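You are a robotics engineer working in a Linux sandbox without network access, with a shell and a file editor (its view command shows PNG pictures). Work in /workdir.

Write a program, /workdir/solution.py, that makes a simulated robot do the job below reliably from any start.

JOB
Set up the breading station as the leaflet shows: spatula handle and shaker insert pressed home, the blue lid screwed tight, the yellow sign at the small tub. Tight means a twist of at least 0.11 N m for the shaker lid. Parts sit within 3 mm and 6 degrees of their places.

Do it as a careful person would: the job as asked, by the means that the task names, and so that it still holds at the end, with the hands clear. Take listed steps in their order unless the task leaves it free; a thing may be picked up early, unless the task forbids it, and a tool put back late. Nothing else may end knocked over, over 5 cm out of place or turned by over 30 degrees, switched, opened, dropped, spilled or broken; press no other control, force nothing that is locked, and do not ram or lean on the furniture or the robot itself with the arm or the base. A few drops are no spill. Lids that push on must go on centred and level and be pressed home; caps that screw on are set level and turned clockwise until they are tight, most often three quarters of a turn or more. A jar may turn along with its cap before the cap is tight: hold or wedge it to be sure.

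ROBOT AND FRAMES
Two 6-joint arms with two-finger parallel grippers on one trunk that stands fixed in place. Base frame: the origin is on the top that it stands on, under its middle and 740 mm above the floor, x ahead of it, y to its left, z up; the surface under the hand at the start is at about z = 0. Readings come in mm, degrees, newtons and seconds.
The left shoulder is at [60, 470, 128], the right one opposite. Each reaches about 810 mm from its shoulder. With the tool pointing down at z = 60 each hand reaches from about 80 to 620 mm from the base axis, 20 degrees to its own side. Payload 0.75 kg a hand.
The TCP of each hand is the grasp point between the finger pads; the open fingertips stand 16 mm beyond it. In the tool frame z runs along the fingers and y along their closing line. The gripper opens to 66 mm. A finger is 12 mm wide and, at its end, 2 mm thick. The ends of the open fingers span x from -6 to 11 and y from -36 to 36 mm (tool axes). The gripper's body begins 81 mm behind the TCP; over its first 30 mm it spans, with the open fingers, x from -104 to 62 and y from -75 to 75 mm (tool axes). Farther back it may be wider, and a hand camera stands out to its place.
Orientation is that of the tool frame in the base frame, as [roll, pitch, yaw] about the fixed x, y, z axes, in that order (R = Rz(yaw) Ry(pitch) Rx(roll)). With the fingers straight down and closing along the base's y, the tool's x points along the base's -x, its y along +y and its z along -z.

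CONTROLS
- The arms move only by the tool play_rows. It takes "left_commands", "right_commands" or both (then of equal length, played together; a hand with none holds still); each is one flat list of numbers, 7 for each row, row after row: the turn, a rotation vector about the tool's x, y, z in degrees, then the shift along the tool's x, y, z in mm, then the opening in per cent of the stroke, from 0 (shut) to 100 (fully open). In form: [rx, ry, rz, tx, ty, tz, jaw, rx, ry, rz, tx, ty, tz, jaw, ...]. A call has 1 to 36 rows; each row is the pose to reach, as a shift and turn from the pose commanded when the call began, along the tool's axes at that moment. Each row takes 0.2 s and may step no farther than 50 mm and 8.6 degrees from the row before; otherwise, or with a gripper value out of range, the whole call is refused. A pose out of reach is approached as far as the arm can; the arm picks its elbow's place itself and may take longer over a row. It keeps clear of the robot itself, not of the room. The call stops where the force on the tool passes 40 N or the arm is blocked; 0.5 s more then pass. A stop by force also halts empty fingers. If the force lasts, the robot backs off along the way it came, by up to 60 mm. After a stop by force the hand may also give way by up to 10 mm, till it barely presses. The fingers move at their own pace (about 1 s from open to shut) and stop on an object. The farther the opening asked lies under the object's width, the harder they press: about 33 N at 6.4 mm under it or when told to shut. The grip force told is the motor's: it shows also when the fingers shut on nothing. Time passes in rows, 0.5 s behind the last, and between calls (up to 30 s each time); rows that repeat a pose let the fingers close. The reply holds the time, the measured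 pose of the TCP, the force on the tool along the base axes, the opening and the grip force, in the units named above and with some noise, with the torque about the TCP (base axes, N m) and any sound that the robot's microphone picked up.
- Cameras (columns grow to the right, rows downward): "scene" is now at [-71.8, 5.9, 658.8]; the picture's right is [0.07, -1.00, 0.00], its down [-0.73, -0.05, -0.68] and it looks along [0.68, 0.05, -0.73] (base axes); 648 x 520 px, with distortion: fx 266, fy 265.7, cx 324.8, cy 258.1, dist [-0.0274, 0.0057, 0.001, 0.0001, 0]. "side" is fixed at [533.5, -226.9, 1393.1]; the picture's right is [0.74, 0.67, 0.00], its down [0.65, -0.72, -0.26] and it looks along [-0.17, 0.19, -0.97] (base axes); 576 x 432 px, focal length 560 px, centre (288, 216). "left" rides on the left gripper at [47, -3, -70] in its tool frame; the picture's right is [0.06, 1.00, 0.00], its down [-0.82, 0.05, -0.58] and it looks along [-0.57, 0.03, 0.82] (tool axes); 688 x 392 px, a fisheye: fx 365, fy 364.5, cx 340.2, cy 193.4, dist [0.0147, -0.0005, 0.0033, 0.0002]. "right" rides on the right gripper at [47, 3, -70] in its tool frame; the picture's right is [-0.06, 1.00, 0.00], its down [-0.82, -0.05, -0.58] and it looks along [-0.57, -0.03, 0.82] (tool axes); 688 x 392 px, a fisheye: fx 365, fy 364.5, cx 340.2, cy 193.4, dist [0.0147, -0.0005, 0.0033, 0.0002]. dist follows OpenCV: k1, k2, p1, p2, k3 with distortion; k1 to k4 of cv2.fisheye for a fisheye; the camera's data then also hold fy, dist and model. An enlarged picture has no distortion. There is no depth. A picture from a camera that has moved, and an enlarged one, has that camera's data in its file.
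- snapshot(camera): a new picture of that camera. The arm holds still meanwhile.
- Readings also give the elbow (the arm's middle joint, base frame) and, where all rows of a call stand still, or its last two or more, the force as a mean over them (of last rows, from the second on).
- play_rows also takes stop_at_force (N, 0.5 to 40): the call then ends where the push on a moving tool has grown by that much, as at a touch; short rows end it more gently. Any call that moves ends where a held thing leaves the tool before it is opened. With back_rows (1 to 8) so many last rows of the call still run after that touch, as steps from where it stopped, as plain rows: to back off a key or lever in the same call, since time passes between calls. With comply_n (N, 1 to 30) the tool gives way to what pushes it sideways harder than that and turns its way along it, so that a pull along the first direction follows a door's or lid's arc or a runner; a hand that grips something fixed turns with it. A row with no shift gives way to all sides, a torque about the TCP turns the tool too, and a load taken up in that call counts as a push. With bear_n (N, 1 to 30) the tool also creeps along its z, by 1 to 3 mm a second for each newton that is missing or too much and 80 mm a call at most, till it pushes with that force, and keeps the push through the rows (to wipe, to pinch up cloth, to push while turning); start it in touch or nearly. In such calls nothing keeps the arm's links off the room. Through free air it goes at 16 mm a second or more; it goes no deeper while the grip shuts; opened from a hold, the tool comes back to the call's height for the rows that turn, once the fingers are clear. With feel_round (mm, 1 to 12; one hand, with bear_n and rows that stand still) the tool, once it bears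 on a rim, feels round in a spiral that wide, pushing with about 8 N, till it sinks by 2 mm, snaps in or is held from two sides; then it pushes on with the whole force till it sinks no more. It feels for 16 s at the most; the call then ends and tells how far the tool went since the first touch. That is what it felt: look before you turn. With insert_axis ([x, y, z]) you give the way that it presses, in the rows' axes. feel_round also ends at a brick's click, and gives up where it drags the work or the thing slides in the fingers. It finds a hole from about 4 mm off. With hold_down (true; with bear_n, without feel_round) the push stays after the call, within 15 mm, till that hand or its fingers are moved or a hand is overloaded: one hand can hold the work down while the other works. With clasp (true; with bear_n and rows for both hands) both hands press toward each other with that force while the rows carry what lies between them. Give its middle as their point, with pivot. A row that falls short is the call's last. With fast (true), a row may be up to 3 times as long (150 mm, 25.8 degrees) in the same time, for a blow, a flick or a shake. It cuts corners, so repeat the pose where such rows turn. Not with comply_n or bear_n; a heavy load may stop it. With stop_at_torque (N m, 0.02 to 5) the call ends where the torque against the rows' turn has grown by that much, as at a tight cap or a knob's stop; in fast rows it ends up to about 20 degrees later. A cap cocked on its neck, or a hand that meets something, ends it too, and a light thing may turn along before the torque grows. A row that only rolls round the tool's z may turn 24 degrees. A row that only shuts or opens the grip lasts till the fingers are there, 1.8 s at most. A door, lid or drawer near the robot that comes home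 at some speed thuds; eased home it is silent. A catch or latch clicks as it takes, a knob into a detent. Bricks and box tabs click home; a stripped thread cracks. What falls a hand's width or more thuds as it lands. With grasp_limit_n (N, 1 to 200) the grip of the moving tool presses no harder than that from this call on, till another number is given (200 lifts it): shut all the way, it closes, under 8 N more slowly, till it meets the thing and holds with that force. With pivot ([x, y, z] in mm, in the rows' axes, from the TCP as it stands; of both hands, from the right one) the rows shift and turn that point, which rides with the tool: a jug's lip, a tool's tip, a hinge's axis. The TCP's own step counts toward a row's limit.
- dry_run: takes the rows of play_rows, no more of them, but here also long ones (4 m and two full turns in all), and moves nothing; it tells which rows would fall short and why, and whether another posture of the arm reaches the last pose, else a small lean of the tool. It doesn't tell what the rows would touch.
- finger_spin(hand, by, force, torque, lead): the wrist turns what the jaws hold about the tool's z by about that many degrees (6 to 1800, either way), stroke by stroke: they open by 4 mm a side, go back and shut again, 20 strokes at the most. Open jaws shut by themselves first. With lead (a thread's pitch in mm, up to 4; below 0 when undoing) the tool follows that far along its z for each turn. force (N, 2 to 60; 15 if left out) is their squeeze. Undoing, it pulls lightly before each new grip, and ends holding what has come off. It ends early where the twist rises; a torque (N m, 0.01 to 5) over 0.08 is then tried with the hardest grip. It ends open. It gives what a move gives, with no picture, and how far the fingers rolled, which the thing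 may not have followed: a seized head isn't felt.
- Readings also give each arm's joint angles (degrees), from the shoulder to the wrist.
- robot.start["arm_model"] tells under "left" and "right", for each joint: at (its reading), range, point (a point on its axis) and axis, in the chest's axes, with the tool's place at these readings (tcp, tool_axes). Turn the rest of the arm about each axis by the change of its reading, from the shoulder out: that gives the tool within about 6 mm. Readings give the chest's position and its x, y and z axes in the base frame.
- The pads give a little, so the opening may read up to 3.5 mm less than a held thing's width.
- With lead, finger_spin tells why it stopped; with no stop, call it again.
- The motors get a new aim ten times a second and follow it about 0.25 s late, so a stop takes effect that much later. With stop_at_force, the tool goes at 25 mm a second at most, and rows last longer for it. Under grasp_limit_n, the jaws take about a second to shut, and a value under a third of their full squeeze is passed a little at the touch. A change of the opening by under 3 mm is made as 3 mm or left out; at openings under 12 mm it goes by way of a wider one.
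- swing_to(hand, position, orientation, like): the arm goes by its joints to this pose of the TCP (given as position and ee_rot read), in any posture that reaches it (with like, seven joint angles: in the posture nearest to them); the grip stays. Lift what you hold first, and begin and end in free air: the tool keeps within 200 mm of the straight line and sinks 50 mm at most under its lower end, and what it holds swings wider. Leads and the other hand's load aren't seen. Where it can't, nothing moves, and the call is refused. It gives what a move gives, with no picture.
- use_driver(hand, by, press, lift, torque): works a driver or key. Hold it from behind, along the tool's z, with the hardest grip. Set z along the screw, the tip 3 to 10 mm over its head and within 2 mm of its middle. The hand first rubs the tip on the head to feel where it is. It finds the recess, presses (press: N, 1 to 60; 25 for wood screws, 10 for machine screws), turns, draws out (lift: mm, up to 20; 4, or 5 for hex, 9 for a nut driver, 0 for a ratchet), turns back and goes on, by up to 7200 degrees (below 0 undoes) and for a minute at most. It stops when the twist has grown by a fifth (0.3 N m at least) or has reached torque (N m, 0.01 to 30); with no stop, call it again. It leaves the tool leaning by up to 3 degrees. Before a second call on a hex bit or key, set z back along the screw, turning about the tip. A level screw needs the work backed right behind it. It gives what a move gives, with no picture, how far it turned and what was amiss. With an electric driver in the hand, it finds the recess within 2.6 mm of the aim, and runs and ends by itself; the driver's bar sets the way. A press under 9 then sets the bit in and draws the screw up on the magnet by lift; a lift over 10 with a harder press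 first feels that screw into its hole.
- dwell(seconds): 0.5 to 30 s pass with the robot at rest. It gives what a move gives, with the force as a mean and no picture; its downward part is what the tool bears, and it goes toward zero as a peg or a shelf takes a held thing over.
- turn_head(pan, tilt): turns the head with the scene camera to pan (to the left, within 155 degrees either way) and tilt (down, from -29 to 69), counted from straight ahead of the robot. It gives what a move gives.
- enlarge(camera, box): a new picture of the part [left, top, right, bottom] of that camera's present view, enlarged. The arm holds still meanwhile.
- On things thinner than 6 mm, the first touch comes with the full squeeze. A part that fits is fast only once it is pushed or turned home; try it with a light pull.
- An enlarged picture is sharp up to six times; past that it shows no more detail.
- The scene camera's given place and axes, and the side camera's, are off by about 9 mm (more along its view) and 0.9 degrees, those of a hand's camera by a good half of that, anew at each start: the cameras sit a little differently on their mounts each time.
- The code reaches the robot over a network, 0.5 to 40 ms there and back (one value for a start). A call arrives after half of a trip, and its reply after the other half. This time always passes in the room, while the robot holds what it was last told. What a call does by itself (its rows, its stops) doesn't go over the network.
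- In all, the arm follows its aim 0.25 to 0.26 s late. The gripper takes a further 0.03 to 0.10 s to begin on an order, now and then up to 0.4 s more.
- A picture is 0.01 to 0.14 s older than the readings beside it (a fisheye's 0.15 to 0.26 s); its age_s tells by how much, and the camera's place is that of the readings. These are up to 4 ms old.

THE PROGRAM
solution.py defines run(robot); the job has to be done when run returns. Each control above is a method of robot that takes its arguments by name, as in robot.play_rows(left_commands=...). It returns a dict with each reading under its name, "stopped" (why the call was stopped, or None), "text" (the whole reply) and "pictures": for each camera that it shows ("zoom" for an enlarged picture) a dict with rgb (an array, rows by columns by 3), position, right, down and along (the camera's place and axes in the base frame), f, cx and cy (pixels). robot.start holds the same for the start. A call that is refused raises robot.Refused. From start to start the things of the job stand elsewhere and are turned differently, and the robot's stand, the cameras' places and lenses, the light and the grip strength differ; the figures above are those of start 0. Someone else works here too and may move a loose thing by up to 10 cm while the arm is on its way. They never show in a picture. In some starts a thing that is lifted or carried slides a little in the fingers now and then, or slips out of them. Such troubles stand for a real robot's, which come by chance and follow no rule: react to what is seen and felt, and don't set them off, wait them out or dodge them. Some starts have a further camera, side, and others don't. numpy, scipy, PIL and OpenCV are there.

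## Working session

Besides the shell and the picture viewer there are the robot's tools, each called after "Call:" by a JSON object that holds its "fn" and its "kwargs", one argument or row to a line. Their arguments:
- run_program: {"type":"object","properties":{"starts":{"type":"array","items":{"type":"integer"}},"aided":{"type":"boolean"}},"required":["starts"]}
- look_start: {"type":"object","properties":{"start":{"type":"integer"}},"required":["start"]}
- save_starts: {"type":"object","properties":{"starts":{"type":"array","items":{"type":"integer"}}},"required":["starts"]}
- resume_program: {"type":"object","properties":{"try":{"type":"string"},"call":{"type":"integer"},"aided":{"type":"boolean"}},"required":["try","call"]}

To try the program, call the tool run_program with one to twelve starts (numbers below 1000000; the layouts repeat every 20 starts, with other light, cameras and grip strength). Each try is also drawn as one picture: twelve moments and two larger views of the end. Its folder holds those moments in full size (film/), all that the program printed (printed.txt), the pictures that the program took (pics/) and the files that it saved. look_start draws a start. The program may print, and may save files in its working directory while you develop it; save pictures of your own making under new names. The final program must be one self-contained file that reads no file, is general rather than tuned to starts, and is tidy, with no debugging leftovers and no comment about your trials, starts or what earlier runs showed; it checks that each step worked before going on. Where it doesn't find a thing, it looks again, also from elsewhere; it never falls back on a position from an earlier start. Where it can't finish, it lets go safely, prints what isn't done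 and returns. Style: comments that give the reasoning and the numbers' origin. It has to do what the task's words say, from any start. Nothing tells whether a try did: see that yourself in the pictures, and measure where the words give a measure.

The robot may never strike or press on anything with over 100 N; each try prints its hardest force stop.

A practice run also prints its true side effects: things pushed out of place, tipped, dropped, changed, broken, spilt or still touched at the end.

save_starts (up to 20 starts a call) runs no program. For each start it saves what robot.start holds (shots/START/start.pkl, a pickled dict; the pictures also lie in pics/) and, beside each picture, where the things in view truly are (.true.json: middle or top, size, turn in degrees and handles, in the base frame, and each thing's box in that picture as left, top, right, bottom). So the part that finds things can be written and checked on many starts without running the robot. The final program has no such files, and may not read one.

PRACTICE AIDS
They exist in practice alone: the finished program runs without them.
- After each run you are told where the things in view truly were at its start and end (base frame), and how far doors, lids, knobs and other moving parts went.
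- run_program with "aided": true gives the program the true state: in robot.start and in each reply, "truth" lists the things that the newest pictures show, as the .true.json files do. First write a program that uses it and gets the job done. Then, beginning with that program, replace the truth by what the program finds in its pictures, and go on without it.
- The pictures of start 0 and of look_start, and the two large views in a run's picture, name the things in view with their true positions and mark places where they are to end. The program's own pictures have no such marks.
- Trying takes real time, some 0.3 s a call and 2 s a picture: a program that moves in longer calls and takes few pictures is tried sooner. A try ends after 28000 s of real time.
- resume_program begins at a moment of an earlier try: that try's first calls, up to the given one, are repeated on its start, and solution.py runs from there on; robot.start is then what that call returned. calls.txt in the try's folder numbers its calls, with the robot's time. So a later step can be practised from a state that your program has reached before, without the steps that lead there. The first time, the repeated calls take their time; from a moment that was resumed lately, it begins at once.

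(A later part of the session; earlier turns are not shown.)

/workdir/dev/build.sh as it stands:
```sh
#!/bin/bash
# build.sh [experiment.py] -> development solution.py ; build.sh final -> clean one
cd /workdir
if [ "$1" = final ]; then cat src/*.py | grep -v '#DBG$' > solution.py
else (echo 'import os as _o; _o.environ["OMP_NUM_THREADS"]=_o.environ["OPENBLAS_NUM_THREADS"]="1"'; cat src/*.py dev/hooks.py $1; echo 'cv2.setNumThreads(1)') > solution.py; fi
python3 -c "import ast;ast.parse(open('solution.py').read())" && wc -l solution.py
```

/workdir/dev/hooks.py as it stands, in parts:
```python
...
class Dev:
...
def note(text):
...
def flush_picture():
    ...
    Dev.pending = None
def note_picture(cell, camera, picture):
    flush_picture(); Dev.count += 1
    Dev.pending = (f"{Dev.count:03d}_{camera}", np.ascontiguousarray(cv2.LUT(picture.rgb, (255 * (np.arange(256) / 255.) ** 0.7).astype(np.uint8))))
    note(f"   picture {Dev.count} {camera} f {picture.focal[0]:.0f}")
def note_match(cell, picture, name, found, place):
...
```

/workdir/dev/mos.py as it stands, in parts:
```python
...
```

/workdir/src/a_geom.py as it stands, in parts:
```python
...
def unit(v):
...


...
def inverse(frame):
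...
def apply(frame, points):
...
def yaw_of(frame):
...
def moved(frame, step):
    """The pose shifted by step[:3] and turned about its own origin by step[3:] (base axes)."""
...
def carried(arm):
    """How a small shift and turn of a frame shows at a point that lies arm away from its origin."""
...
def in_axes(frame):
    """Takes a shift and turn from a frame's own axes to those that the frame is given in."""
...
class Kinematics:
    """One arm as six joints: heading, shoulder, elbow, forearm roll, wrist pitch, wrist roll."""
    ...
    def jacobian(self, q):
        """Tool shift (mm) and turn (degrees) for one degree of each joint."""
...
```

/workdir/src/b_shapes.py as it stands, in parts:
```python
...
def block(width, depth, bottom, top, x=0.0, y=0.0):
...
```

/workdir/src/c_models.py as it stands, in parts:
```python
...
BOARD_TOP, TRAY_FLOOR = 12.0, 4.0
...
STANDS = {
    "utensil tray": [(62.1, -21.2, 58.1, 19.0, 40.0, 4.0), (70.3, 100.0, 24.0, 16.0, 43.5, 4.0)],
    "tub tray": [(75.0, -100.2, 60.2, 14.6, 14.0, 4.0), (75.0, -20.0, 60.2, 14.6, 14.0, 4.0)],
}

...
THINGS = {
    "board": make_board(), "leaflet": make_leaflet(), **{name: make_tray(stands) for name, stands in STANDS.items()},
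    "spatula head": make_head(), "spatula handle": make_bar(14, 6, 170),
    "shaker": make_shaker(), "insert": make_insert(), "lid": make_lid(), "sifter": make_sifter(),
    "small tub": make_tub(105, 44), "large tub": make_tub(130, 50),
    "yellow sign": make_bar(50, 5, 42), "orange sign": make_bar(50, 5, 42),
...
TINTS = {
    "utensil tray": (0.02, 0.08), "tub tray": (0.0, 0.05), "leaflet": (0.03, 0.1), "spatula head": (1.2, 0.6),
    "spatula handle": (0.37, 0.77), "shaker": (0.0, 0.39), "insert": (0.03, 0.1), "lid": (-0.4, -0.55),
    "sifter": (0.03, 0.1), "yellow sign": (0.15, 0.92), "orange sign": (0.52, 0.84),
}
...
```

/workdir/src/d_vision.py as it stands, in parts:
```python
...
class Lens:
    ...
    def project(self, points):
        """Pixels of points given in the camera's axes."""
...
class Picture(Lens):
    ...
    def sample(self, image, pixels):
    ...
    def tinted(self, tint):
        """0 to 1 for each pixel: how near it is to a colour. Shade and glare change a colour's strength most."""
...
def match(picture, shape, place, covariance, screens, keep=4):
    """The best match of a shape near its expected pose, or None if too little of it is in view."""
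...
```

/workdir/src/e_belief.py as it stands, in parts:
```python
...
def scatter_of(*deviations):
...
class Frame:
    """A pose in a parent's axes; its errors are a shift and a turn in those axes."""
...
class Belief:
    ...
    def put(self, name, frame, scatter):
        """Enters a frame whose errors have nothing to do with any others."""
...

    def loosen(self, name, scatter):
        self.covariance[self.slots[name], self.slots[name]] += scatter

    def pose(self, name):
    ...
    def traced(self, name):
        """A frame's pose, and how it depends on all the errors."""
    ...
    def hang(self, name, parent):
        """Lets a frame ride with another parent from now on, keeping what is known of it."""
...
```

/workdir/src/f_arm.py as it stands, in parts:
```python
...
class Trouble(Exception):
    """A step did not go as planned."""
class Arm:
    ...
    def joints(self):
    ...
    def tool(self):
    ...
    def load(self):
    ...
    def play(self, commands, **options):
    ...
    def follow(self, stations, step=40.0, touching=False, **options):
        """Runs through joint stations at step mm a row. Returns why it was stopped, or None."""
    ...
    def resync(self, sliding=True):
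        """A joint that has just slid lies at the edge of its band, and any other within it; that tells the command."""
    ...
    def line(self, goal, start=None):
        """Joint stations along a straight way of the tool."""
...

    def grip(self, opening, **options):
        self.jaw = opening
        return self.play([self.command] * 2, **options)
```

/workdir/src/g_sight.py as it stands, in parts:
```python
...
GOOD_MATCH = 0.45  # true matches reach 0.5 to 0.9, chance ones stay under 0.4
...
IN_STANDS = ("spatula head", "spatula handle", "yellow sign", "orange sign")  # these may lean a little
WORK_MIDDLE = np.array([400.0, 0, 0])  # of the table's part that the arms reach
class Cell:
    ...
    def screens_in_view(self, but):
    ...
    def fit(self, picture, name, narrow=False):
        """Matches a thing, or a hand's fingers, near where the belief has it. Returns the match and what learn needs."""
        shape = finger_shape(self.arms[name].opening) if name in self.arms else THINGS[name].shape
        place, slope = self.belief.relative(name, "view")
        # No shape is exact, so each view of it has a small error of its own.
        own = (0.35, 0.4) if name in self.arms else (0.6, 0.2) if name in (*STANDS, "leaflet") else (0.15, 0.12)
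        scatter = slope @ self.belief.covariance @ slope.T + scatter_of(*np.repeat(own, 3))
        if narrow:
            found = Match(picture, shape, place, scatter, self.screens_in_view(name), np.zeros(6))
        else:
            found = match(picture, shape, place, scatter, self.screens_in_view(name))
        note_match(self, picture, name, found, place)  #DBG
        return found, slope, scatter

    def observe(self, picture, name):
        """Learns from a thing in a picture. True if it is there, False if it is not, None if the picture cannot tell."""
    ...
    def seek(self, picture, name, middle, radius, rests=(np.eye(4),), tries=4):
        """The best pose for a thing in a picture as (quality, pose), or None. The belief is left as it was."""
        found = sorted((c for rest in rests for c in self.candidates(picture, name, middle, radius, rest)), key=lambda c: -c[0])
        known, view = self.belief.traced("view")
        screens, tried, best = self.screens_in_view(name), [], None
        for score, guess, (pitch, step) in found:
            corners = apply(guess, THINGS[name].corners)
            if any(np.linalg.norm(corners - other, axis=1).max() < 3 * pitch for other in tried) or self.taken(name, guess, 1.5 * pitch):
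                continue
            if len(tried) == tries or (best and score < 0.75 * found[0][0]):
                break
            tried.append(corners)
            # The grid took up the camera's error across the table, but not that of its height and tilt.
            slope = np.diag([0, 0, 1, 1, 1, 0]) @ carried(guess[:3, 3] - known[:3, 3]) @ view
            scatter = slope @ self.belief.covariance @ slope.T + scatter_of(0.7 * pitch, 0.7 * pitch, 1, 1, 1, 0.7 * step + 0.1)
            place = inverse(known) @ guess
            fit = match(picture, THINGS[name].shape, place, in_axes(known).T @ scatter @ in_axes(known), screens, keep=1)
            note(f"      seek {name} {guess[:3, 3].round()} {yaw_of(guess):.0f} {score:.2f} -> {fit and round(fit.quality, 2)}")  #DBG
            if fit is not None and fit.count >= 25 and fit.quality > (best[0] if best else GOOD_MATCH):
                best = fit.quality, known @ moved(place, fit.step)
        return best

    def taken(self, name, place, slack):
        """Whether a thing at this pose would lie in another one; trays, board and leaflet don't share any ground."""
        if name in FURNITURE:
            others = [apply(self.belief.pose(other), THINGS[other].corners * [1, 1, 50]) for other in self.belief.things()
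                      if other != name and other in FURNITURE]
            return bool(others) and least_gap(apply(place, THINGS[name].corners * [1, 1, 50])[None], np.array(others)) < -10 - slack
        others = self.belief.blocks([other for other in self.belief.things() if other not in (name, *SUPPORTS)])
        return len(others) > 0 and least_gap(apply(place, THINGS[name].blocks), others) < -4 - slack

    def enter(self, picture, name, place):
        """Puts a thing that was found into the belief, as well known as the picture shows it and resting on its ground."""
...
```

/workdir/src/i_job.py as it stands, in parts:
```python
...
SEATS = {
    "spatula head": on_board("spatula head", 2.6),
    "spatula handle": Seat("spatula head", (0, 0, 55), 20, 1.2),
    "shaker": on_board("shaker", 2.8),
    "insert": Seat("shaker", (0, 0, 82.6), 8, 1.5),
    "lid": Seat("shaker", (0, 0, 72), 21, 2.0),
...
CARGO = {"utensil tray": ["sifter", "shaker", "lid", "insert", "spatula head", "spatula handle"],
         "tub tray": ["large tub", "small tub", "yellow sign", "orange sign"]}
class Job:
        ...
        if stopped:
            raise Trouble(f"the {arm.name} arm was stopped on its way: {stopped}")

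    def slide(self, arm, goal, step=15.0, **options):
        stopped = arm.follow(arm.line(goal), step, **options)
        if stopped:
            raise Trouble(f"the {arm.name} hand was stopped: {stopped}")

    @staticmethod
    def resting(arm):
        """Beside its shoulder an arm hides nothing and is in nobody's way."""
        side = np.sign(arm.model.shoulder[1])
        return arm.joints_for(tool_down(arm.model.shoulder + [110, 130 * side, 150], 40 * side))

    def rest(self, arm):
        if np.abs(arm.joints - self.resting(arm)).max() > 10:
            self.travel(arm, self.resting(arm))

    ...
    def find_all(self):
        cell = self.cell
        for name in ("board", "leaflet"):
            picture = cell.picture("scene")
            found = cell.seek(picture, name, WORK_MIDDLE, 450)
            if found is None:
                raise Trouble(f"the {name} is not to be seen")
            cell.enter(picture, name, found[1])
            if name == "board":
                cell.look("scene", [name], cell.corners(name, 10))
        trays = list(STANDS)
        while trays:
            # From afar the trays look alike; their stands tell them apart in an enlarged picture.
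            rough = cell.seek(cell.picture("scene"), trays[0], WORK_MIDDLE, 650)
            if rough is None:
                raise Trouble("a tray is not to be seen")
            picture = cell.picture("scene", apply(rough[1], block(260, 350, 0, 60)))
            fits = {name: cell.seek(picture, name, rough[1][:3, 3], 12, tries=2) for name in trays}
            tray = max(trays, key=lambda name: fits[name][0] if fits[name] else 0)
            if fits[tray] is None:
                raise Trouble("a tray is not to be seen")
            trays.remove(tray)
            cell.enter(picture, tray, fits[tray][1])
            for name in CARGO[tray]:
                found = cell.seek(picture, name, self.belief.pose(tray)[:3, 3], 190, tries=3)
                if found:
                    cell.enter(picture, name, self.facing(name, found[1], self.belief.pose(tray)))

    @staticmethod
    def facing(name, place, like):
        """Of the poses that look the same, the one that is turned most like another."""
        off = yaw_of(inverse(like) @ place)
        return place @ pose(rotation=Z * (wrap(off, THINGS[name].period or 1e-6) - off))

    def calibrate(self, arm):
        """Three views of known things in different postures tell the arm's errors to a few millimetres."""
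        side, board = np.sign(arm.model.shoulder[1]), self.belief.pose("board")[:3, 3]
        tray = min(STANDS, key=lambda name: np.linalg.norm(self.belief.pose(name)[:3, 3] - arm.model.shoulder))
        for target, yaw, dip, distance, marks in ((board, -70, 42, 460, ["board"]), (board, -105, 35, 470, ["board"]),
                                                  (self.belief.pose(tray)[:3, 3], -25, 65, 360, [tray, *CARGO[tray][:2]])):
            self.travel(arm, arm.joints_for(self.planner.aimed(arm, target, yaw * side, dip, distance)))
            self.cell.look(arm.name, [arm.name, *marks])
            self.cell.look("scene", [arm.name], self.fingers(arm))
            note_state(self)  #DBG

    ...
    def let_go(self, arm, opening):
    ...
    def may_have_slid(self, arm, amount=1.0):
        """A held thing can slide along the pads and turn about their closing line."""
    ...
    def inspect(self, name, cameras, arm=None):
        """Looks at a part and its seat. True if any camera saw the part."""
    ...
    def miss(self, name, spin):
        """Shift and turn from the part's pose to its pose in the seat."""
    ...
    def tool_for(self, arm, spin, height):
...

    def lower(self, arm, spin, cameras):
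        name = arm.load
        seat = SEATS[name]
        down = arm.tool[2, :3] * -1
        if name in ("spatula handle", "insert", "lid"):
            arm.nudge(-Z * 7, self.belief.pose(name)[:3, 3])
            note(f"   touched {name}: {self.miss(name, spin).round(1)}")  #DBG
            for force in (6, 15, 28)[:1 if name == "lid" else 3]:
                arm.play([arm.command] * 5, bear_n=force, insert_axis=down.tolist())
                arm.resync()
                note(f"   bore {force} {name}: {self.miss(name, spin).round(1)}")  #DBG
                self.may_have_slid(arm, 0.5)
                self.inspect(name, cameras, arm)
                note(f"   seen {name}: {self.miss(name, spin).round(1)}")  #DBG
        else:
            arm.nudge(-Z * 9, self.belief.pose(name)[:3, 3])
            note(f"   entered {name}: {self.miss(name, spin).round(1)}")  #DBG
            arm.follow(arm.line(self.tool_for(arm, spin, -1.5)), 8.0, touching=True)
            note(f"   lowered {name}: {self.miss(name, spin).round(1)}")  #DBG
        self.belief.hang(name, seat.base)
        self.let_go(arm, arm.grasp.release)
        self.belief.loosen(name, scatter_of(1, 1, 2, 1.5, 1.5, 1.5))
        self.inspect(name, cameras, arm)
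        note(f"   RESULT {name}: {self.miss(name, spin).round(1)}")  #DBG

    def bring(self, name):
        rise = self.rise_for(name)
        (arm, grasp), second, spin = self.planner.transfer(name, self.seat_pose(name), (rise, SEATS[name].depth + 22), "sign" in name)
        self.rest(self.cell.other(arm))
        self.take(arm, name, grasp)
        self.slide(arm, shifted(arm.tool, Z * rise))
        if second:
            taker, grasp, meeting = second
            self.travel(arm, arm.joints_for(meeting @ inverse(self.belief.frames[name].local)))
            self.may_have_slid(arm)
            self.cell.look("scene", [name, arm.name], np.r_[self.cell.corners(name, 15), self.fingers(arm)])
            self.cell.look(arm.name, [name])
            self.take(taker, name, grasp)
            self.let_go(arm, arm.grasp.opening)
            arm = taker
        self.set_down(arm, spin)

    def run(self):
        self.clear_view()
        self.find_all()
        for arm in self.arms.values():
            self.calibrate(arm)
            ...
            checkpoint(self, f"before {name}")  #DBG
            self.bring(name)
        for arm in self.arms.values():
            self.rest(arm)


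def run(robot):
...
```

Call:
{"fn": "resume_program", "kwargs": {
  "try": "009_start17",
  "call": 68
}}

```text
start 17: the program ran to its end; ended at 161 s after 45 calls; force stops 0; side effects: breading head is still touched; picture: runs/011_start17/film.png
truly, at the start (base frame, mm): breading board middle [336.0, 67.0, 27.0], turned -179.0 degrees; small breading tub middle [286.0, 468.0, 26.0], turned -87.0 degrees; mayo sign middle [283.0, 347.0, 25.0], turned -87.0 degrees; large breading tub middle [451.0, 467.0, 29.0], turned -87.0 degrees; crumbs sign middle [363.0, 352.0, 25.0], turned -87.0 degrees; crumb sifter middle [434.0, -173.0, 33.0], turned -76.0 degrees; spatula head middle [357.0, -302.0, 42.0], turned -76.0 degrees; herb shaker middle [312.0, -182.0, 50.0], turned -76.0 degrees; spatula handle middle [477.0, -281.0, 89.0], turned -76.0 degrees; shaker insert middle [233.0, -206.0, 10.0], turned -76.0 degrees; shaker lid middle [262.0, -302.0, 17.0], turned -76.0 degrees; utensil tray middle [362.0, -237.0, 22.0], turned -76.0 degrees; breading station leaflet middle [623.0, 67.0, 133.0], turned -90.0 degrees; tub tray middle [378.0, 428.0, 7.0], turned -87.0 degrees
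truly, at the end (base frame, mm): breading board middle [336.0, 67.0, 27.0], turned -179.0 degrees; small breading tub middle [286.0, 468.0, 26.0], turned -87.0 degrees; mayo sign middle [283.0, 347.0, 25.0], turned -87.0 degrees; large breading tub middle [451.0, 467.0, 29.0], turned -87.0 degrees; crumbs sign middle [363.0, 352.0, 25.0], turned -87.0 degrees; crumb sifter middle [434.0, -173.0, 33.0], turned -76.0 degrees; spatula head middle [422.0, -53.0, 157.0], turned 179.0 degrees; herb shaker middle [312.0, -182.0, 50.0], turned -76.0 degrees; spatula handle middle [477.0, -281.0, 89.0], turned -76.0 degrees; shaker insert middle [233.0, -206.0, 10.0], turned -76.0 degrees; shaker lid middle [262.0, -302.0, 17.0], turned -76.0 degrees; breading station leaflet middle [623.0, 67.0, 133.0], turned -90.0 degrees; utensil tray middle [362.0, -237.0, 22.0], turned -76.0 degrees; tub tray middle [378.0, 428.0, 7.0], turned -87.0 degrees
cpu 1 pictures 28
```

```bash
cd /workdir && grep -v '#' runs/011_start17/log.txt | cut -c13-200 | sed 's/  */ /g'
```

```text
 R1 want [-0.09 0.29 0.13] got [-0.01 0.09 0.2 0.15 0.16 0.04] rev [1 1 1] off [-0.29 0.94 0.42]
 R1 want [ 0.26 0.15 -0.19] got [ 0.02 0.21 -0.94 0.26 0.37 -0.31] rev [1 0 1] off [0.45 0.69 0.26]
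 R1 want [-0.18 -0.13 0.25] got [-0.27 -0.18 0.03 -0.02 -0.06 -0.14] rev [1 1 1] off [-0.13 -0.7 0.72]
 R1 want [ 0.16 -0.08 -0.15] got [ 0.01 -0.55 -0.11 -0.09 -0.15 0.01] rev [1 0 1] off [ 0.37 -0.29 -0.54]
 R1 want [ 0.24 -0.12 0.17] got [ 0.02 -0.48 0.06 -0.04 0.03 0.13] rev [0 0 1] off [ 0.44 -0.39 0.61]
 R1 want [-0.29 -0.23 0.19] got [-0.27 -0.56 0.35 0.01 -0.07 -0.04] rev [1 0 0] off [-0.24 -0.42 0.34]
 R1 want [ 0.29 -0.18 0.08] got [ 0.15 -0.53 0.09 -0.08 0.19 0.08] rev [1 0 0] off [ 0.36 -0.39 0.49]
 R1 want [-0.24 -0.2 0.28] got [-0.21 -0.61 0.45 0. -0.13 -0.04] rev [1 0 0] off [-0.26 -0.33 0.33]
 R1 want [-0.16 -0.07 0.21] got [-0.2 -0.62 0.61 -0.05 -0.25 0.08] rev [0 0 0] off [-0.18 -0.19 0.1 ]
 R1 want [0.2 0.12 0.26] got [-0.02 0.1 0.8 0.07 -0.14 -0.05] rev [1 1 0] off [ 0.43 0.75 -0.04]
 R1 want [0.24 0.09 0.25] got [ 0.17 -0.04 0.98 -0.24 0.03 0.37] rev [0 0 0] off [ 0.29 0.86 -0.23]
 R1 want [ 0.25 -0.1 0.25] got [ 0.05 -0.3 0.33 0.26 0.28 -0.27] rev [0 1 0] off [ 0.42 -0.53 0.42]
 R1 want [-0.26 -0.27 -0.27] got [-0.17 -0.77 -0.06 -0.2 0.11 0.09] rev [1 0 1] off [-0.31 -0.23 -0.71]
 R1 want [-0.12 -0.05 -0.21] got [-0.08 -0.49 0.1 0.05 -0.35 0.03] rev [0 0 0] off [-0.26 -0.29 -0.81]
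 R1 want [-0.12 0.1 -0.21] got [-0.02 0.06 -0.2 -0.22 0.24 -0.02] rev [0 1 0] off [-0.32 0.77 -0.51]
 R1 want [0.29 0.09 0.17] got [ 0.22 -0.03 0.06 0.2 0.04 -0.04] rev [1 0 1] off [0.29 0.84 0.61]
 R1 want [-0.2 0.06 0.22] got [-0.14 0.01 0.39 -0.05 -0.11 0.02] rev [1 0 0] off [-0.28 0.77 0.33]
 R1 want [-0.26 -0.27 0.22] got [-0.13 -0.73 0.68 0.03 -0.05 0.08] rev [0 1 0] off [-0.35 -0.27 0.03]
 R1 want [-0.1 -0.26 0.07] got [ 0.03 -0.5 0.11 -0.11 0.24 0.11] rev [0 0 0] off [-0.35 -0.48 0.45]
 R1 want [0.09 0.14 0.13] got [-0.03 -0.02 0.33 0.14 -0.21 -0.09] rev [1 1 0] off [0.34 0.87 0.3 ]
 R1 want [-0.15 0.05 0.12] got [-0.01 -0. 0.51 0.02 -0.12 0.02] rev [1 0 0] off [-0.36 0.77 0.1 ]
 R1 want [-0.08 0.21 -0.15] got [-0.04 0.06 -0.27 0.03 0.26 -0.03] rev [0 0 1] off [-0.25 0.86 -0.38]
 R4 want [-0.16 0.27 0.21] got [-0.12 0.03 0.64 -0.16 -0.18 -0.05] rev [0 0 1] off [-0.25 0.95 0.06]
 R4 want [ 0.14 -0.19 0.1 ] got [ 0.03 -0.5 0.27 0.19 0.12 0.02] rev [1 1 0] off [ 0.33 -0.41 0.33]
 R4 want [ 0.11 0.07 -0.11] got [ 0.03 -0.01 -0.03 -0.05 -0.17 0.02] rev [0 1 1] off [ 0.3 0.79 -0.58]
 R4 want [-0.22 0.08 0.14] got [-0.28 -0.03 0.21 0.15 -0.01 -0.3 ] rev [1 0 1] off [-0.16 0.83 0.44]
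 R4 want [-0.16 -0.2 -0.26] got [-0.1 -0.48 -0.29 -0.08 0.01 -0.01] rev [0 1 1] off [-0.29 -0.43 -0.47]
 R4 want [0.14 0.16 0.14] got [ 0.01 -0. 0.33 -0.13 -0.14 0.26] rev [1 1 1] off [0.35 0.87 0.31]
 R4 want [-0.12 -0.13 -0.13] got [ 0.01 -0.42 -0.02 0.03 0.25 -0.13] rev [1 1 1] off [-0.35 -0.42 -0.61]
 R4 want [-0.29 0.24 0.25] got [-0.25 -0.01 0.29 -0.02 0.01 0.08] rev [0 1 1] off [-0.27 0.96 0.46]
 R4 want [0.28 0.22 0.18] got [0.14 0. 0.45 0. 0.02 0.1 ] rev [1 0 0] off [0.36 0.92 0.22]
 R4 want [ 0.17 0.1 -0.08] got [ 0.06 0. 0.22 0.07 -0.26 0.08] rev [0 0 1] off [ 0.33 0.81 -0.81]
 R4 want [ 0.12 0.24 -0.18] got [ 0.02 0.03 -0.06 0.01 0.04 -0.01] rev [0 0 0] off [ 0.32 0.92 -0.62]
 R4 want [ 0.29 0.15 -0.12] got [ 0.1 0.07 -0.14 -0. 0.11 0.03] rev [0 0 0] off [ 0.41 0.78 -0.49]
 R4 want [0.23 0.1 0.15] got [ 0.12 -0.03 0.18 -0.09 0.06 -0.01] rev [0 0 1] off [0.34 0.83 0.47]
 R4 want [-0.26 0.15 -0.29] got [-0.16 0.02 -0.01 -0.12 0.02 -0.21] rev [1 0 1] off [-0.32 0.83 -0.78]
 R4 want [-0.18 0.13 0.15] got [-0.17 -0.09 0.56 0.03 -0.15 0.23] rev [0 0 1] off [-0.23 0.92 0.09]
 R4 want [0.1 0.3 0.24] got [ 0.01 0.1 0.77 0.03 -0.04 0.01] rev [1 0 0] off [ 0.31 0.9 -0.03]
 R4 want [ 0.15 -0.15 0.18] got [ 0.05 -0.35 0.24 0.01 0.18 -0.18] rev [0 1 0] off [ 0.32 -0.5 0.44]
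 R4 want [ 0.17 -0.29 -0.12] got [ 0.04 -0.55 0.06 0.12 0.04 -0.03] rev [0 0 1] off [ 0.36 -0.45 -0.69]
 R4 want [0.1 0.28 0.05] got [ 0.02 0.02 0.49 0.04 -0.26 -0.06] rev [0 1 1] off [0.3 0.95 0.07]
 R4 want [-0.3 0.12 -0.26] got [-0.14 0.01 -0.3 -0.16 0.27 0.01] rev [1 0 1] off [-0.38 0.8 -0.47]
 R4 want [-0.21 0.14 -0.24] got [-0.14 -0.07 -0.04 -0.03 -0.1 -0.01] rev [0 0 0] off [-0.29 0.91 -0.7 ]
 R4 want [ 0.16 -0.14 -0.17] got [ 0.01 -0.59 -0.33 0.12 -0.01 -0.03] rev [1 1 0] off [ 0.37 -0.25 -0.33]
 band [0.22 0.7 0.5 0.12 0.1 0.3 ]
```

```bash
cd /workdir && cat > /tmp/a.py <<'E'
exec(open('/workdir/dev/lib.py').read())
def calls(p):
    f=open(p,'rb'); o=[]
    while True:
        try: o.append(pickle.load(f))
        except EOFError: return o
L=calls('runs/011_start17/calls.pkl')
st=pickle.load(open('shots/17/start.pkl','rb')); K=Kinematics(st['arm_model']['right'],np.array(st['chest position']))
for n,k,r in L[1:30]:
    q=np.array(r['right_joint angles'])[[0,1,3,4,5,6]]*K.sign
    T=pose(r['right_position'],Rotation.from_euler('xyz',r['right_ee_rot'],degrees=True).as_matrix())
    print(q,(K.joints(T)-q).round(2),(T[:3,3]-K.tool(q)[:3,3]).round(1),r['right_elbow'])
E
python3 /tmp/a.py; cat >> dev/lib.py <<'E'
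def calls(p):
    f=open(p,'rb'); o=[]
    while True:
        try: o.append(pickle.load(f))
        except EOFError: return o
E
```

```text
[  64.7   32.9   65.4  -42.1   65.9 -103.7] [-0.07 -0.03  0.13  0.06 -0.06  0.04] [ 0.3 -0.6 -0.6] [151.1, -277.1, 348.0]
[  64.7   32.9   65.8  -42.    66.  -103.6] [-0.08  0.06 -0.07  0.11  0.   -0.02] [ 0.5 -0.2 -0.4] [151.1, -277.1, 346.9]
[  64.7   33.2   64.8  -41.7   66.3 -103.9] [-0.06 -0.03 -0.01  0.07  0.07 -0.03] [ 0.3 -0.6  0.2] [151.9, -276.9, 347.1]
[  64.4   33.    64.9  -41.7   66.3 -104.1] [-0.03 -0.01 -0.08  0.05  0.02  0.03] [ 0.3 -0.   0.5] [152.1, -278.1, 347.1]
[  64.4   32.4   64.8  -41.8   66.1 -104.1] [-0.02  0.04 -0.08  0.05  0.07  0.04] [ 0.1 -0.1 -0.1] [151.1, -280.1, 349.1]
[  64.4   31.9   64.9  -41.9   66.1 -103.9] [-0.    0.06 -0.12  0.12  0.1  -0.03] [-0.1  0.1 -0.1] [150.0, -280.9, 350.9]
[  64.2   31.4   65.2  -41.9   66.1 -103.9] [-0.07 -0.   -0.07  0.12  0.03 -0.07] [ 0.4 -0.2  0.2] [150.1, -284.1, 352.9]
[  64.3   30.9   65.3  -41.9   66.3 -103.9] [-0.01 -0.03 -0.08  0.05  0.02  0.01] [0.1 0.1 0.7] [149.1, -285.0, 355.0]
[  64.1   30.2   65.8  -41.9   66.1 -103.9] [-0.02  0.06 -0.13  0.05  0.08 -0.03] [0.2 0.  0.1] [148.0, -288.1, 357.1]
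[  63.9   29.7   66.2  -41.9   66.  -103.9] [-0.03 -0.06  0.08  0.   -0.06  0.05] [ 0.1 -0.2  0.1] [147.9, -290.0, 358.8]
[  63.9   29.7   67.2  -41.9   65.7 -103.9] [-0.04  0.04 -0.12  0.08  0.09 -0.  ] [ 0.3 -0.2  0.2] [147.9, -290.0, 358.8]
[  64.    29.7   68.1  -42.2   65.7 -103.5] [ 0.02 -0.   -0.04  0.13  0.13 -0.04] [-0.5 -0.1 -0.1] [147.9, -290.0, 358.8]
[  64.1   29.4   68.5  -41.9   66.1 -103.7] [-0.03 -0.01 -0.11  0.09  0.   -0.1 ] [0.2 0.2 0.6] [146.8, -291.0, 360.1]
[  63.9   28.5   68.5  -42.1   66.1 -103.7] [ 0.    0.12 -0.17  0.09  0.11 -0.01] [-0.   0.3 -0.4] [146.1, -293.9, 363.0]
[  63.8   28.1   68.5  -42.    65.9 -103.7] [ 0.02  0.03 -0.07  0.04 -0.04  0.02] [-0.1  0.5  0.1] [144.9, -296.1, 365.1]
[  63.8   28.1   68.4  -42.2   66.  -103.7] [-0.    0.09 -0.17  0.03  0.1  -0.  ] [0.2 0.3 0.1] [146.0, -295.8, 365.0]
[  64.1   28.1   68.3  -42.1   66.1 -103.7] [-0.08  0.06 -0.01  0.13  0.04 -0.04] [ 0.3 -0.4 -0.7] [145.0, -296.0, 364.2]
[  63.9   28.1   68.7  -42.    66.1 -103.7] [-0.02  0.07 -0.02 -0.02 -0.07 -0.02] [ 0.3  0.2 -0.4] [145.0, -296.0, 364.2]
[  63.8   27.4   69.4  -42.1   66.  -103.6] [-0.04  0.04 -0.04  0.11 -0.02 -0.03] [ 0.2  0.  -0.3] [144.0, -298.9, 366.9]
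[  63.8   26.9   69.6  -42.1   66.1 -103.6] [-0.02  0.04 -0.13  0.    0.12  0.07] [ 0.3 -0.1  0.4] [142.9, -301.2, 368.9]
[  63.8   26.9   69.9  -42.1   65.9 -103.6] [-0.05  0.02 -0.1   0.14  0.11 -0.02] [ 0.1 -0.2  0. ] [142.9, -301.2, 368.9]
[  63.8   26.9   70.4  -42.    65.8 -103.6] [-0.06  0.02 -0.08  0.05  0.08 -0.  ] [ 0.4 -0.3  0.1] [142.9, -301.2, 368.9]
[  63.7   27.    70.1  -41.9   66.2 -103.6] [-0.   -0.02 -0.05 -0.02 -0.06 -0.03] [0.1 0.3 0.6] [143.9, -299.9, 367.9]
[  63.6   27.    70.7  -42.1   66.  -103.6] [-0.02  0.01 -0.01  0.03 -0.04 -0.07] [ 0.2  0.  -0.1] [143.9, -299.9, 367.9]
[  63.6   26.5   71.   -42.    66.  -103.6] [ 0.    0.01 -0.04  0.12  0.08 -0.05] [-0.3 -0.1 -0.2] [143.0, -302.0, 370.0]
[  63.7   26.5   71.   -42.    65.8 -103.6] [-0.06  0.   -0.07  0.07  0.12 -0.03] [ 0.4 -0.5  0.2] [143.0, -302.0, 370.0]
[  63.4   26.5   71.2  -41.9   65.9 -103.8] [-0.05 -0.03 -0.06  0.12  0.   -0.13] [ 0.2 -0.1  0.4] [144.2, -302.9, 369.9]
[  63.3   26.    70.9  -42.    65.9 -103.9] [-0.04 -0.01 -0.05  0.14  0.01 -0.05] [ 0.1 -0.   0.1] [143.3, -305.1, 371.9]
[  63.3   26.    71.2  -42.    65.8 -103.7] [-0.03 -0.02 -0.02  0.01 -0.03  0.02] [ 0.2 -0.   0.3] [143.3, -305.1, 371.9]
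```

```bash
cd /workdir && python3 - <<'E'
import re
def sub(f,a,b,n=1):
    s=open(f).read(); assert a in s,(f,a); open(f,'w').write(s.replace(a,b,n))
# arm
sub('src/f_arm.py','''    def grip(self, opening, **options):''','''    def downward(self):
        """Straight down as the rows must give it: in the axes of the commanded tool, which lacks the joints' zeros."""
        down = np.r_[-self.cell.belief.pose(self.linkage.parent)[2, :3], 0, 0, 0]
        rates = self.model.jacobian(self.joints - self.linkage.zeros) @ np.linalg.solve(self.linkage.true.jacobian(self.joints), down)
        return (unit(rates[:3]) @ self.model.tool(self.command)[:3, :3]).tolist()

    def bear(self, force, rows=5, **options):
        """Presses straight down with a force."""
        reply = self.play([self.command] * rows, bear_n=force, insert_axis=self.downward(), **options)
        self.resync()
        return reply

    def grip(self, opening, **options):''')
# sight
sub('src/g_sight.py','''own = (0.35, 0.4) if name in self.arms else (0.6, 0.2) if''','''own = (0.35, 0.4) if name in self.arms else (1.2, 0.3) if''')
sub('src/g_sight.py','''        known, view = self.belief.traced("view")
        screens, tried, best = self.screens_in_view(name), [], None
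''','''        tried, best = [], None
''')
s=open('src/g_sight.py').read()
a=s.index("            # The grid took up"); b=s.index("    def taken(")
s=s[:a]+'''            fit = self.try_at(picture, name, guess, pitch, step)
            note(f"      seek {name} {guess[:3, 3].round()} {yaw_of(guess):.0f} {score:.2f} -> {fit[0]:.2f}")  #DBG
            if fit[0] > (best[0] if best else GOOD_MATCH):
                best = fit
        return best

    def try_at(self, picture, name, guess, shift, yaw):
        """Quality and pose of a thing's best match near a guess that may be off by some shift and yaw."""
        known, view = self.belief.traced("view")
        # The guess takes up the camera's error across the table, but not that of its height and tilt.
        slope = np.diag([0, 0, 1, 1, 1, 0]) @ carried(guess[:3, 3] - known[:3, 3]) @ view
        scatter = slope @ self.belief.covariance @ slope.T + scatter_of(0.7 * shift, 0.7 * shift, 1, 1, 1, 0.7 * yaw + 0.1)
        place = inverse(known) @ guess
        fit = match(picture, THINGS[name].shape, place, in_axes(known).T @ scatter @ in_axes(known), self.screens_in_view(name), keep=1)
        return (0.0, guess) if fit is None or fit.count < 25 else (fit.quality, known @ moved(place, fit.step))

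    def colour_at(self, picture, name, place):
        """0 to 1: how far the picture has a thing's colour where its upper half would be."""
        spots = apply(inverse(self.belief.pose("view")) @ place, np.outer([0.6, 0.7, 0.8, 0.9], Z) * THINGS[name].high[2])
        return float(picture.sample(picture.tinted(TINTS[name]), picture.project(spots)[None]).mean())

'''+s[b:]
open('src/g_sight.py','w').write(s)
sub('src/c_models.py','''    "utensil tray": [(62.1, -21.2, 58.1, 19.0, 40.0, 4.0), (70.3, 100.0, 24.0, 16.0, 43.5, 4.0)],
    "tub tray": [(75.0, -100.2, 60.2, 14.6, 14.0, 4.0), (75.0, -20.0, 60.2, 14.6, 14.0, 4.0)],
''','''    "utensil tray": [(62.1, -21.2, 58.1, 19.0, 40.0, 4.0), (70.3, 100.0, 24.0, 16.0, 43.5, 4.0)],
    "tub tray": [(75.0, -100.2, 60.2, 14.6, 14.0, 4.0), (75.0, -20.0, 60.2, 14.6, 14.0, 4.0)],
''')
s=open('src/i_job.py').read()
a=s.index("        trays = list(STANDS)"); b=s.index("    @staticmethod\n    def facing")
s=s[:a]+'''        trays = list(STANDS)
        while trays:
            rough = cell.seek(cell.picture("scene"), trays[0], WORK_MIDDLE, 650)
            if rough is None:
                raise Trouble("a tray is not to be seen")
            picture = cell.picture("scene", apply(rough[1], block(260, 350, 0, 60)))
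            # From afar the trays look alike, and so do their ends; the stands and what stands in them tell.
            options = []
            for tray, flip in itertools.product(trays, (0, 180)):
                quality, place = cell.try_at(picture, tray, rough[1] @ pose(rotation=Z * flip), 5, 2)
                filled = np.mean([self.stand_for(picture, name, tray, place)[0] for name in CARGO[tray] if name in IN_STANDS])
                note(f"      {tray} {flip}: {quality:.2f} {filled:.2f}")  #DBG
                options.append((quality + filled / 2, tray, place))
            _, tray, place = max(options, key=lambda option: option[0])
            trays.remove(tray)
            cell.enter(picture, tray, place)
            for name in CARGO[tray]:
                if name in IN_STANDS:
                    stand = self.stand_for(picture, name, tray, self.belief.pose(tray))[1]
                    self.belief.put(name, Frame(tray, stand), scatter_of(1.2, 1.2, 0.6, 1.5, 1.5, 2))
                    self.belief.hang(name, None)
                    if cell.observe(picture, name) is not False:
                        continue
                    self.belief.forget(name)
                found = cell.seek(picture, name, self.belief.pose(tray)[:3, 3], 190, tries=3)
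                if found:
                    cell.enter(picture, name, self.facing(name, found[1], self.belief.pose(tray)))

    def stand_for(self, picture, name, tray, place):
        """Of a tray's stands that fit a thing, the one that shows its colour best: (how well, the thing's pose on the tray)."""
        fitting = [pose((x, y, TRAY_FLOOR)) for x, y, width, _, _, wall in STANDS[tray] if abs(width - 2 * wall - 2 * THINGS[name].high[0]) < 5]
        return max(((self.cell.colour_at(picture, name, place @ stand), stand) for stand in fitting), key=lambda option: option[0])

'''+s[b:]
a=s.index("    def lower(self"); b=s.index("    def bring(self")
s=s[:a]+'''    def jolted(self, name):
        """The board is light and slides when a part rubs on it; a held part may have slid too."""
        self.belief.loosen("board", scatter_of(1.5, 1.5, 0, 0, 0, 0.6))

    def lower(self, arm, spin, cameras):
        name = arm.load
        seat = SEATS[name]
        def rep(text): note(f"   {text} {name}: {self.miss(name, spin).round(1)}")  #DBG
        def see():
            self.jolted(name); self.may_have_slid(arm, 0.7); self.inspect(name, cameras, arm); rep("seen")
        if "tub" in name or name == "sifter":
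            arm.follow(arm.line(self.tool_for(arm, spin, 3)), 8.0, touching=True); rep("lowered")
            arm.bear(2); rep("bore")
        else:
            arm.bear(5, feel_round=3); rep("felt")
        see()
        if name in ("spatula handle", "insert"):
            for force in (15, 28):
                arm.bear(force, 10); rep(f"bore {force}"); see()
        self.belief.hang(name, seat.base)
        self.let_go(arm, arm.grasp.release)
        self.belief.loosen(name, scatter_of(1, 1, 3, 1.5, 1.5, 1.5)); self.jolted(name)
        self.inspect(name, cameras, arm)
        rep("RESULT")

'''+s[b:]
s=s.replace('''            self.bring(name)
''','''            try:
                self.bring(name)
            except Trouble as trouble:
                note(f"TROUBLE {trouble}"); return
''')
open('src/i_job.py','w').write(s)
sub('src/e_belief.py','''    def loosen(self''','''    def forget(self, name):
        del self.frames[name]

    def loosen(self''')
sub('dev/hooks.py','''    flush_picture(); Dev.count += 1
''','''    flush_picture(); Dev.count += 1
    if Dev.save: _os.makedirs('raw', exist_ok=True); cv2.imwrite(f'raw/{Dev.count:03d}_{camera}.jpg', picture.rgb[..., ::-1], [cv2.IMWRITE_JPEG_QUALITY, 96])
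''')
E
dev/build.sh; df -h /workdir | tail -1
```

```text
1853 solution.py
/dev/vda        252G  2.4G   79G   3% /
```

Call:
{"fn": "run_program", "kwargs": {
  "starts": [0,9,17,12],
  "aided": true
}}

```text
start 0: the program ran to its end; ended at 551 s after 374 calls; force stops 0; side effects: breading crumb tub is still touched; picture: runs/012_start0/film.png
truly, at the start (base frame, mm): breading board middle [373.0, 67.0, 27.0], turned -90.0 degrees; small breading tub middle [269.0, 415.0, 26.0], turned -77.0 degrees; mayo sign middle [287.0, 296.0, 25.0], turned -77.0 degrees; large breading tub middle [432.0, 443.0, 29.0], turned -77.0 degrees; crumbs sign middle [365.0, 314.0, 25.0], turned -77.0 degrees; crumb sifter middle [439.0, -214.0, 33.0], turned -75.0 degrees; spatula head middle [364.0, -344.0, 42.0], turned -75.0 degrees; herb shaker middle [317.0, -225.0, 50.0], turned -75.0 degrees; spatula handle middle [484.0, -321.0, 89.0], turned -75.0 degrees; shaker insert middle [238.0, -251.0, 10.0], turned -75.0 degrees; shaker lid middle [269.0, -346.0, 17.0], turned -75.0 degrees; utensil tray middle [368.0, -279.0, 22.0], turned -75.0 degrees; breading station leaflet middle [623.0, 67.0, 133.0], turned -90.0 degrees; tub tray middle [367.0, 392.0, 7.0], turned -77.0 degrees
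truly, at the end (base frame, mm): breading board middle [371.0, 52.0, 27.0], turned -91.0 degrees; small breading tub middle [354.0, 146.0, 38.0], turned -91.0 degrees; mayo sign middle [287.0, 296.0, 25.0], turned -77.0 degrees; large breading tub middle [432.0, 444.0, 46.0], turned -77.0 degrees; crumbs sign middle [365.0, 314.0, 25.0], turned -77.0 degrees; crumb sifter middle [417.0, -235.0, 33.0], turned -75.0 degrees; spatula head middle [455.0, 137.0, 50.0], turned -91.0 degrees; herb shaker middle [454.0, -23.0, 58.0], turned -91.0 degrees; spatula handle middle [448.0, 137.0, 152.0], turned -89.0 degrees; shaker insert middle [454.0, -23.0, 101.0], turned 86.0 degrees; shaker lid middle [449.0, 28.0, 37.0], turned -169.0 degrees; tub tray middle [367.0, 392.0, 7.0], turned -77.0 degrees
cpu 111 pictures 147

start 9: the program ran to its end; ended at 257 s after 171 calls; force stops 0; side effects: breading shaker is still touched; picture: runs/012_start9/film.png
truly, at the start (base frame, mm): breading board middle [373.0, -33.0, 27.0], turned -90.0 degrees; small breading tub middle [242.0, 334.0, 26.0], turned -75.0 degrees; mayo sign middle [264.0, 216.0, 25.0], turned -75.0 degrees; large breading tub middle [404.0, 369.0, 29.0], turned -75.0 degrees; crumbs sign middle [341.0, 237.0, 25.0], turned -75.0 degrees; crumb sifter middle [432.0, -290.0, 33.0], turned -83.0 degrees; spatula head middle [340.0, -409.0, 42.0], turned -83.0 degrees; herb shaker middle [310.0, -284.0, 50.0], turned -83.0 degrees; spatula handle middle [462.0, -402.0, 89.0], turned -83.0 degrees; shaker insert middle [228.0, -299.0, 10.0], turned -83.0 degrees; shaker lid middle [246.0, -398.0, 17.0], turned -83.0 degrees; tub tray middle [341.0, 315.0, 7.0], turned -75.0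 degrees; utensil tray middle [353.0, -345.0, 22.0], turned -83.0 degrees
truly, at the end (base frame, mm): breading board middle [370.0, -48.0, 27.0], turned -92.0 degrees; small breading tub middle [242.0, 334.0, 26.0], turned -75.0 degrees; mayo sign middle [264.0, 216.0, 25.0], turned -75.0 degrees; large breading tub middle [404.0, 369.0, 29.0], turned -75.0 degrees; crumbs sign middle [341.0, 237.0, 25.0], turned -75.0 degrees; crumb sifter middle [433.0, -289.0, 33.0], turned -83.0 degrees; spatula head middle [455.0, 35.0, 50.0], turned -92.0 degrees; herb shaker middle [316.0, -280.0, 50.0], turned -84.0 degrees; spatula handle middle [455.0, 35.0, 152.0], turned -91.0 degrees; shaker insert middle [230.0, -300.0, 10.0], turned -83.0 degrees; shaker lid middle [248.0, -398.0, 17.0], turned -83.0 degrees; utensil tray middle [354.0, -344.0, 22.0], turned -83.0 degrees; breading station leaflet middle [634.0, -24.0, 133.0], turned -90.0 degrees; tub tray middle [341.0, 315.0, 7.0], turned -75.0 degrees
cpu 52 pictures 72

start 17: the program ran to its end; ended at 167 s after 98 calls; force stops 0; side effects: none; picture: runs/012_start17/film.png
truly, at the start (base frame, mm): breading board middle [336.0, 67.0, 27.0], turned -179.0 degrees; small breading tub middle [286.0, 468.0, 26.0], turned -87.0 degrees; mayo sign middle [283.0, 347.0, 25.0], turned -87.0 degrees; large breading tub middle [451.0, 467.0, 29.0], turned -87.0 degrees; crumbs sign middle [363.0, 352.0, 25.0], turned -87.0 degrees; crumb sifter middle [434.0, -173.0, 33.0], turned -76.0 degrees; spatula head middle [357.0, -302.0, 42.0], turned -76.0 degrees; herb shaker middle [312.0, -182.0, 50.0], turned -76.0 degrees; spatula handle middle [477.0, -281.0, 89.0], turned -76.0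 degrees; shaker insert middle [233.0, -206.0, 10.0], turned -76.0 degrees; shaker lid middle [262.0, -302.0, 17.0], turned -76.0 degrees; utensil tray middle [362.0, -237.0, 22.0], turned -76.0 degrees; breading station leaflet middle [623.0, 67.0, 133.0], turned -90.0 degrees; tub tray middle [378.0, 428.0, 7.0], turned -87.0 degrees
truly, at the end (base frame, mm): breading board middle [360.0, 162.0, 27.0], turned 173.0 degrees; small breading tub middle [286.0, 468.0, 26.0], turned -87.0 degrees; mayo sign middle [283.0, 347.0, 25.0], turned -87.0 degrees; large breading tub middle [451.0, 467.0, 29.0], turned -87.0 degrees; crumbs sign middle [363.0, 352.0, 25.0], turned -87.0 degrees; crumb sifter middle [452.0, -38.0, 33.0], turned -96.0 degrees; spatula head middle [433.0, 70.0, 50.0], turned 173.0 degrees; herb shaker middle [340.0, 78.0, 38.0], turned 90.0 degrees; spatula handle middle [510.0, -83.0, 7.0], turned -6.0 degrees; shaker insert middle [243.0, 28.0, 10.0], turned -108.0 degrees; shaker lid middle [286.0, 13.0, 17.0], turned -57.0 degrees; utensil tray middle [362.0, -83.0, 22.0], turned -97.0 degrees; breading station leaflet middle [636.0, 71.0, 133.0], turned -89.0 degrees; tub tray middle [378.0, 428.0, 7.0], turned -87.0 degrees
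cpu 30 pictures 39

start 12: the program ran to its end; ended at 165 s after 102 calls; force stops 0; side effects: breading handle is still touched; picture: runs/012_start12/film.png
truly, at the start (base frame, mm): breading board middle [373.0, 117.0, 27.0], turned -90.0 degrees; small breading tub middle [250.0, 494.0, 26.0], turned -78.0 degrees; mayo sign middle [265.0, 375.0, 25.0], turned -78.0 degrees; large breading tub middle [414.0, 518.0, 29.0], turned -78.0 degrees; crumbs sign middle [343.0, 391.0, 25.0], turned -78.0 degrees; crumb sifter middle [438.0, -160.0, 33.0], turned -71.0 degrees; spatula head middle [374.0, -296.0, 42.0], turned -71.0 degrees; herb shaker middle [318.0, -181.0, 50.0], turned -71.0 degrees; spatula handle middle [492.0, -263.0, 89.0], turned -71.0 degrees; shaker insert middle [241.0, -213.0, 10.0], turned -71.0 degrees; shaker lid middle [280.0, -305.0, 17.0], turned -71.0 degrees; utensil tray middle [373.0, -231.0, 22.0], turned -71.0 degrees; breading station leaflet middle [623.0, 117.0, 133.0], turned -90.0 degrees; tub tray middle [347.0, 468.0, 7.0], turned -78.0 degrees
truly, at the end (base frame, mm): breading board middle [373.0, 118.0, 27.0], turned -90.0 degrees; small breading tub middle [250.0, 494.0, 26.0], turned -78.0 degrees; mayo sign middle [265.0, 375.0, 25.0], turned -78.0 degrees; large breading tub middle [414.0, 518.0, 29.0], turned -78.0 degrees; crumbs sign middle [343.0, 391.0, 25.0], turned -78.0 degrees; crumb sifter middle [438.0, -161.0, 33.0], turned -71.0 degrees; spatula head middle [456.0, 203.0, 50.0], turned -90.0 degrees; herb shaker middle [318.0, -181.0, 50.0], turned -71.0 degrees; spatula handle middle [315.0, 0.0, 154.0], turned -120.0 degrees; shaker insert middle [241.0, -213.0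, 10.0], turned -71.0 degrees; shaker lid middle [279.0, -306.0, 17.0], turned -71.0 degrees; utensil tray middle [372.0, -231.0, 22.0], turned -71.0 degrees; breading station leaflet middle [623.0, 117.0, 133.0], turned -90.0 degrees; tub tray middle [347.0, 468.0, 7.0], turned -78.0 degrees
cpu 43 pictures 42
```

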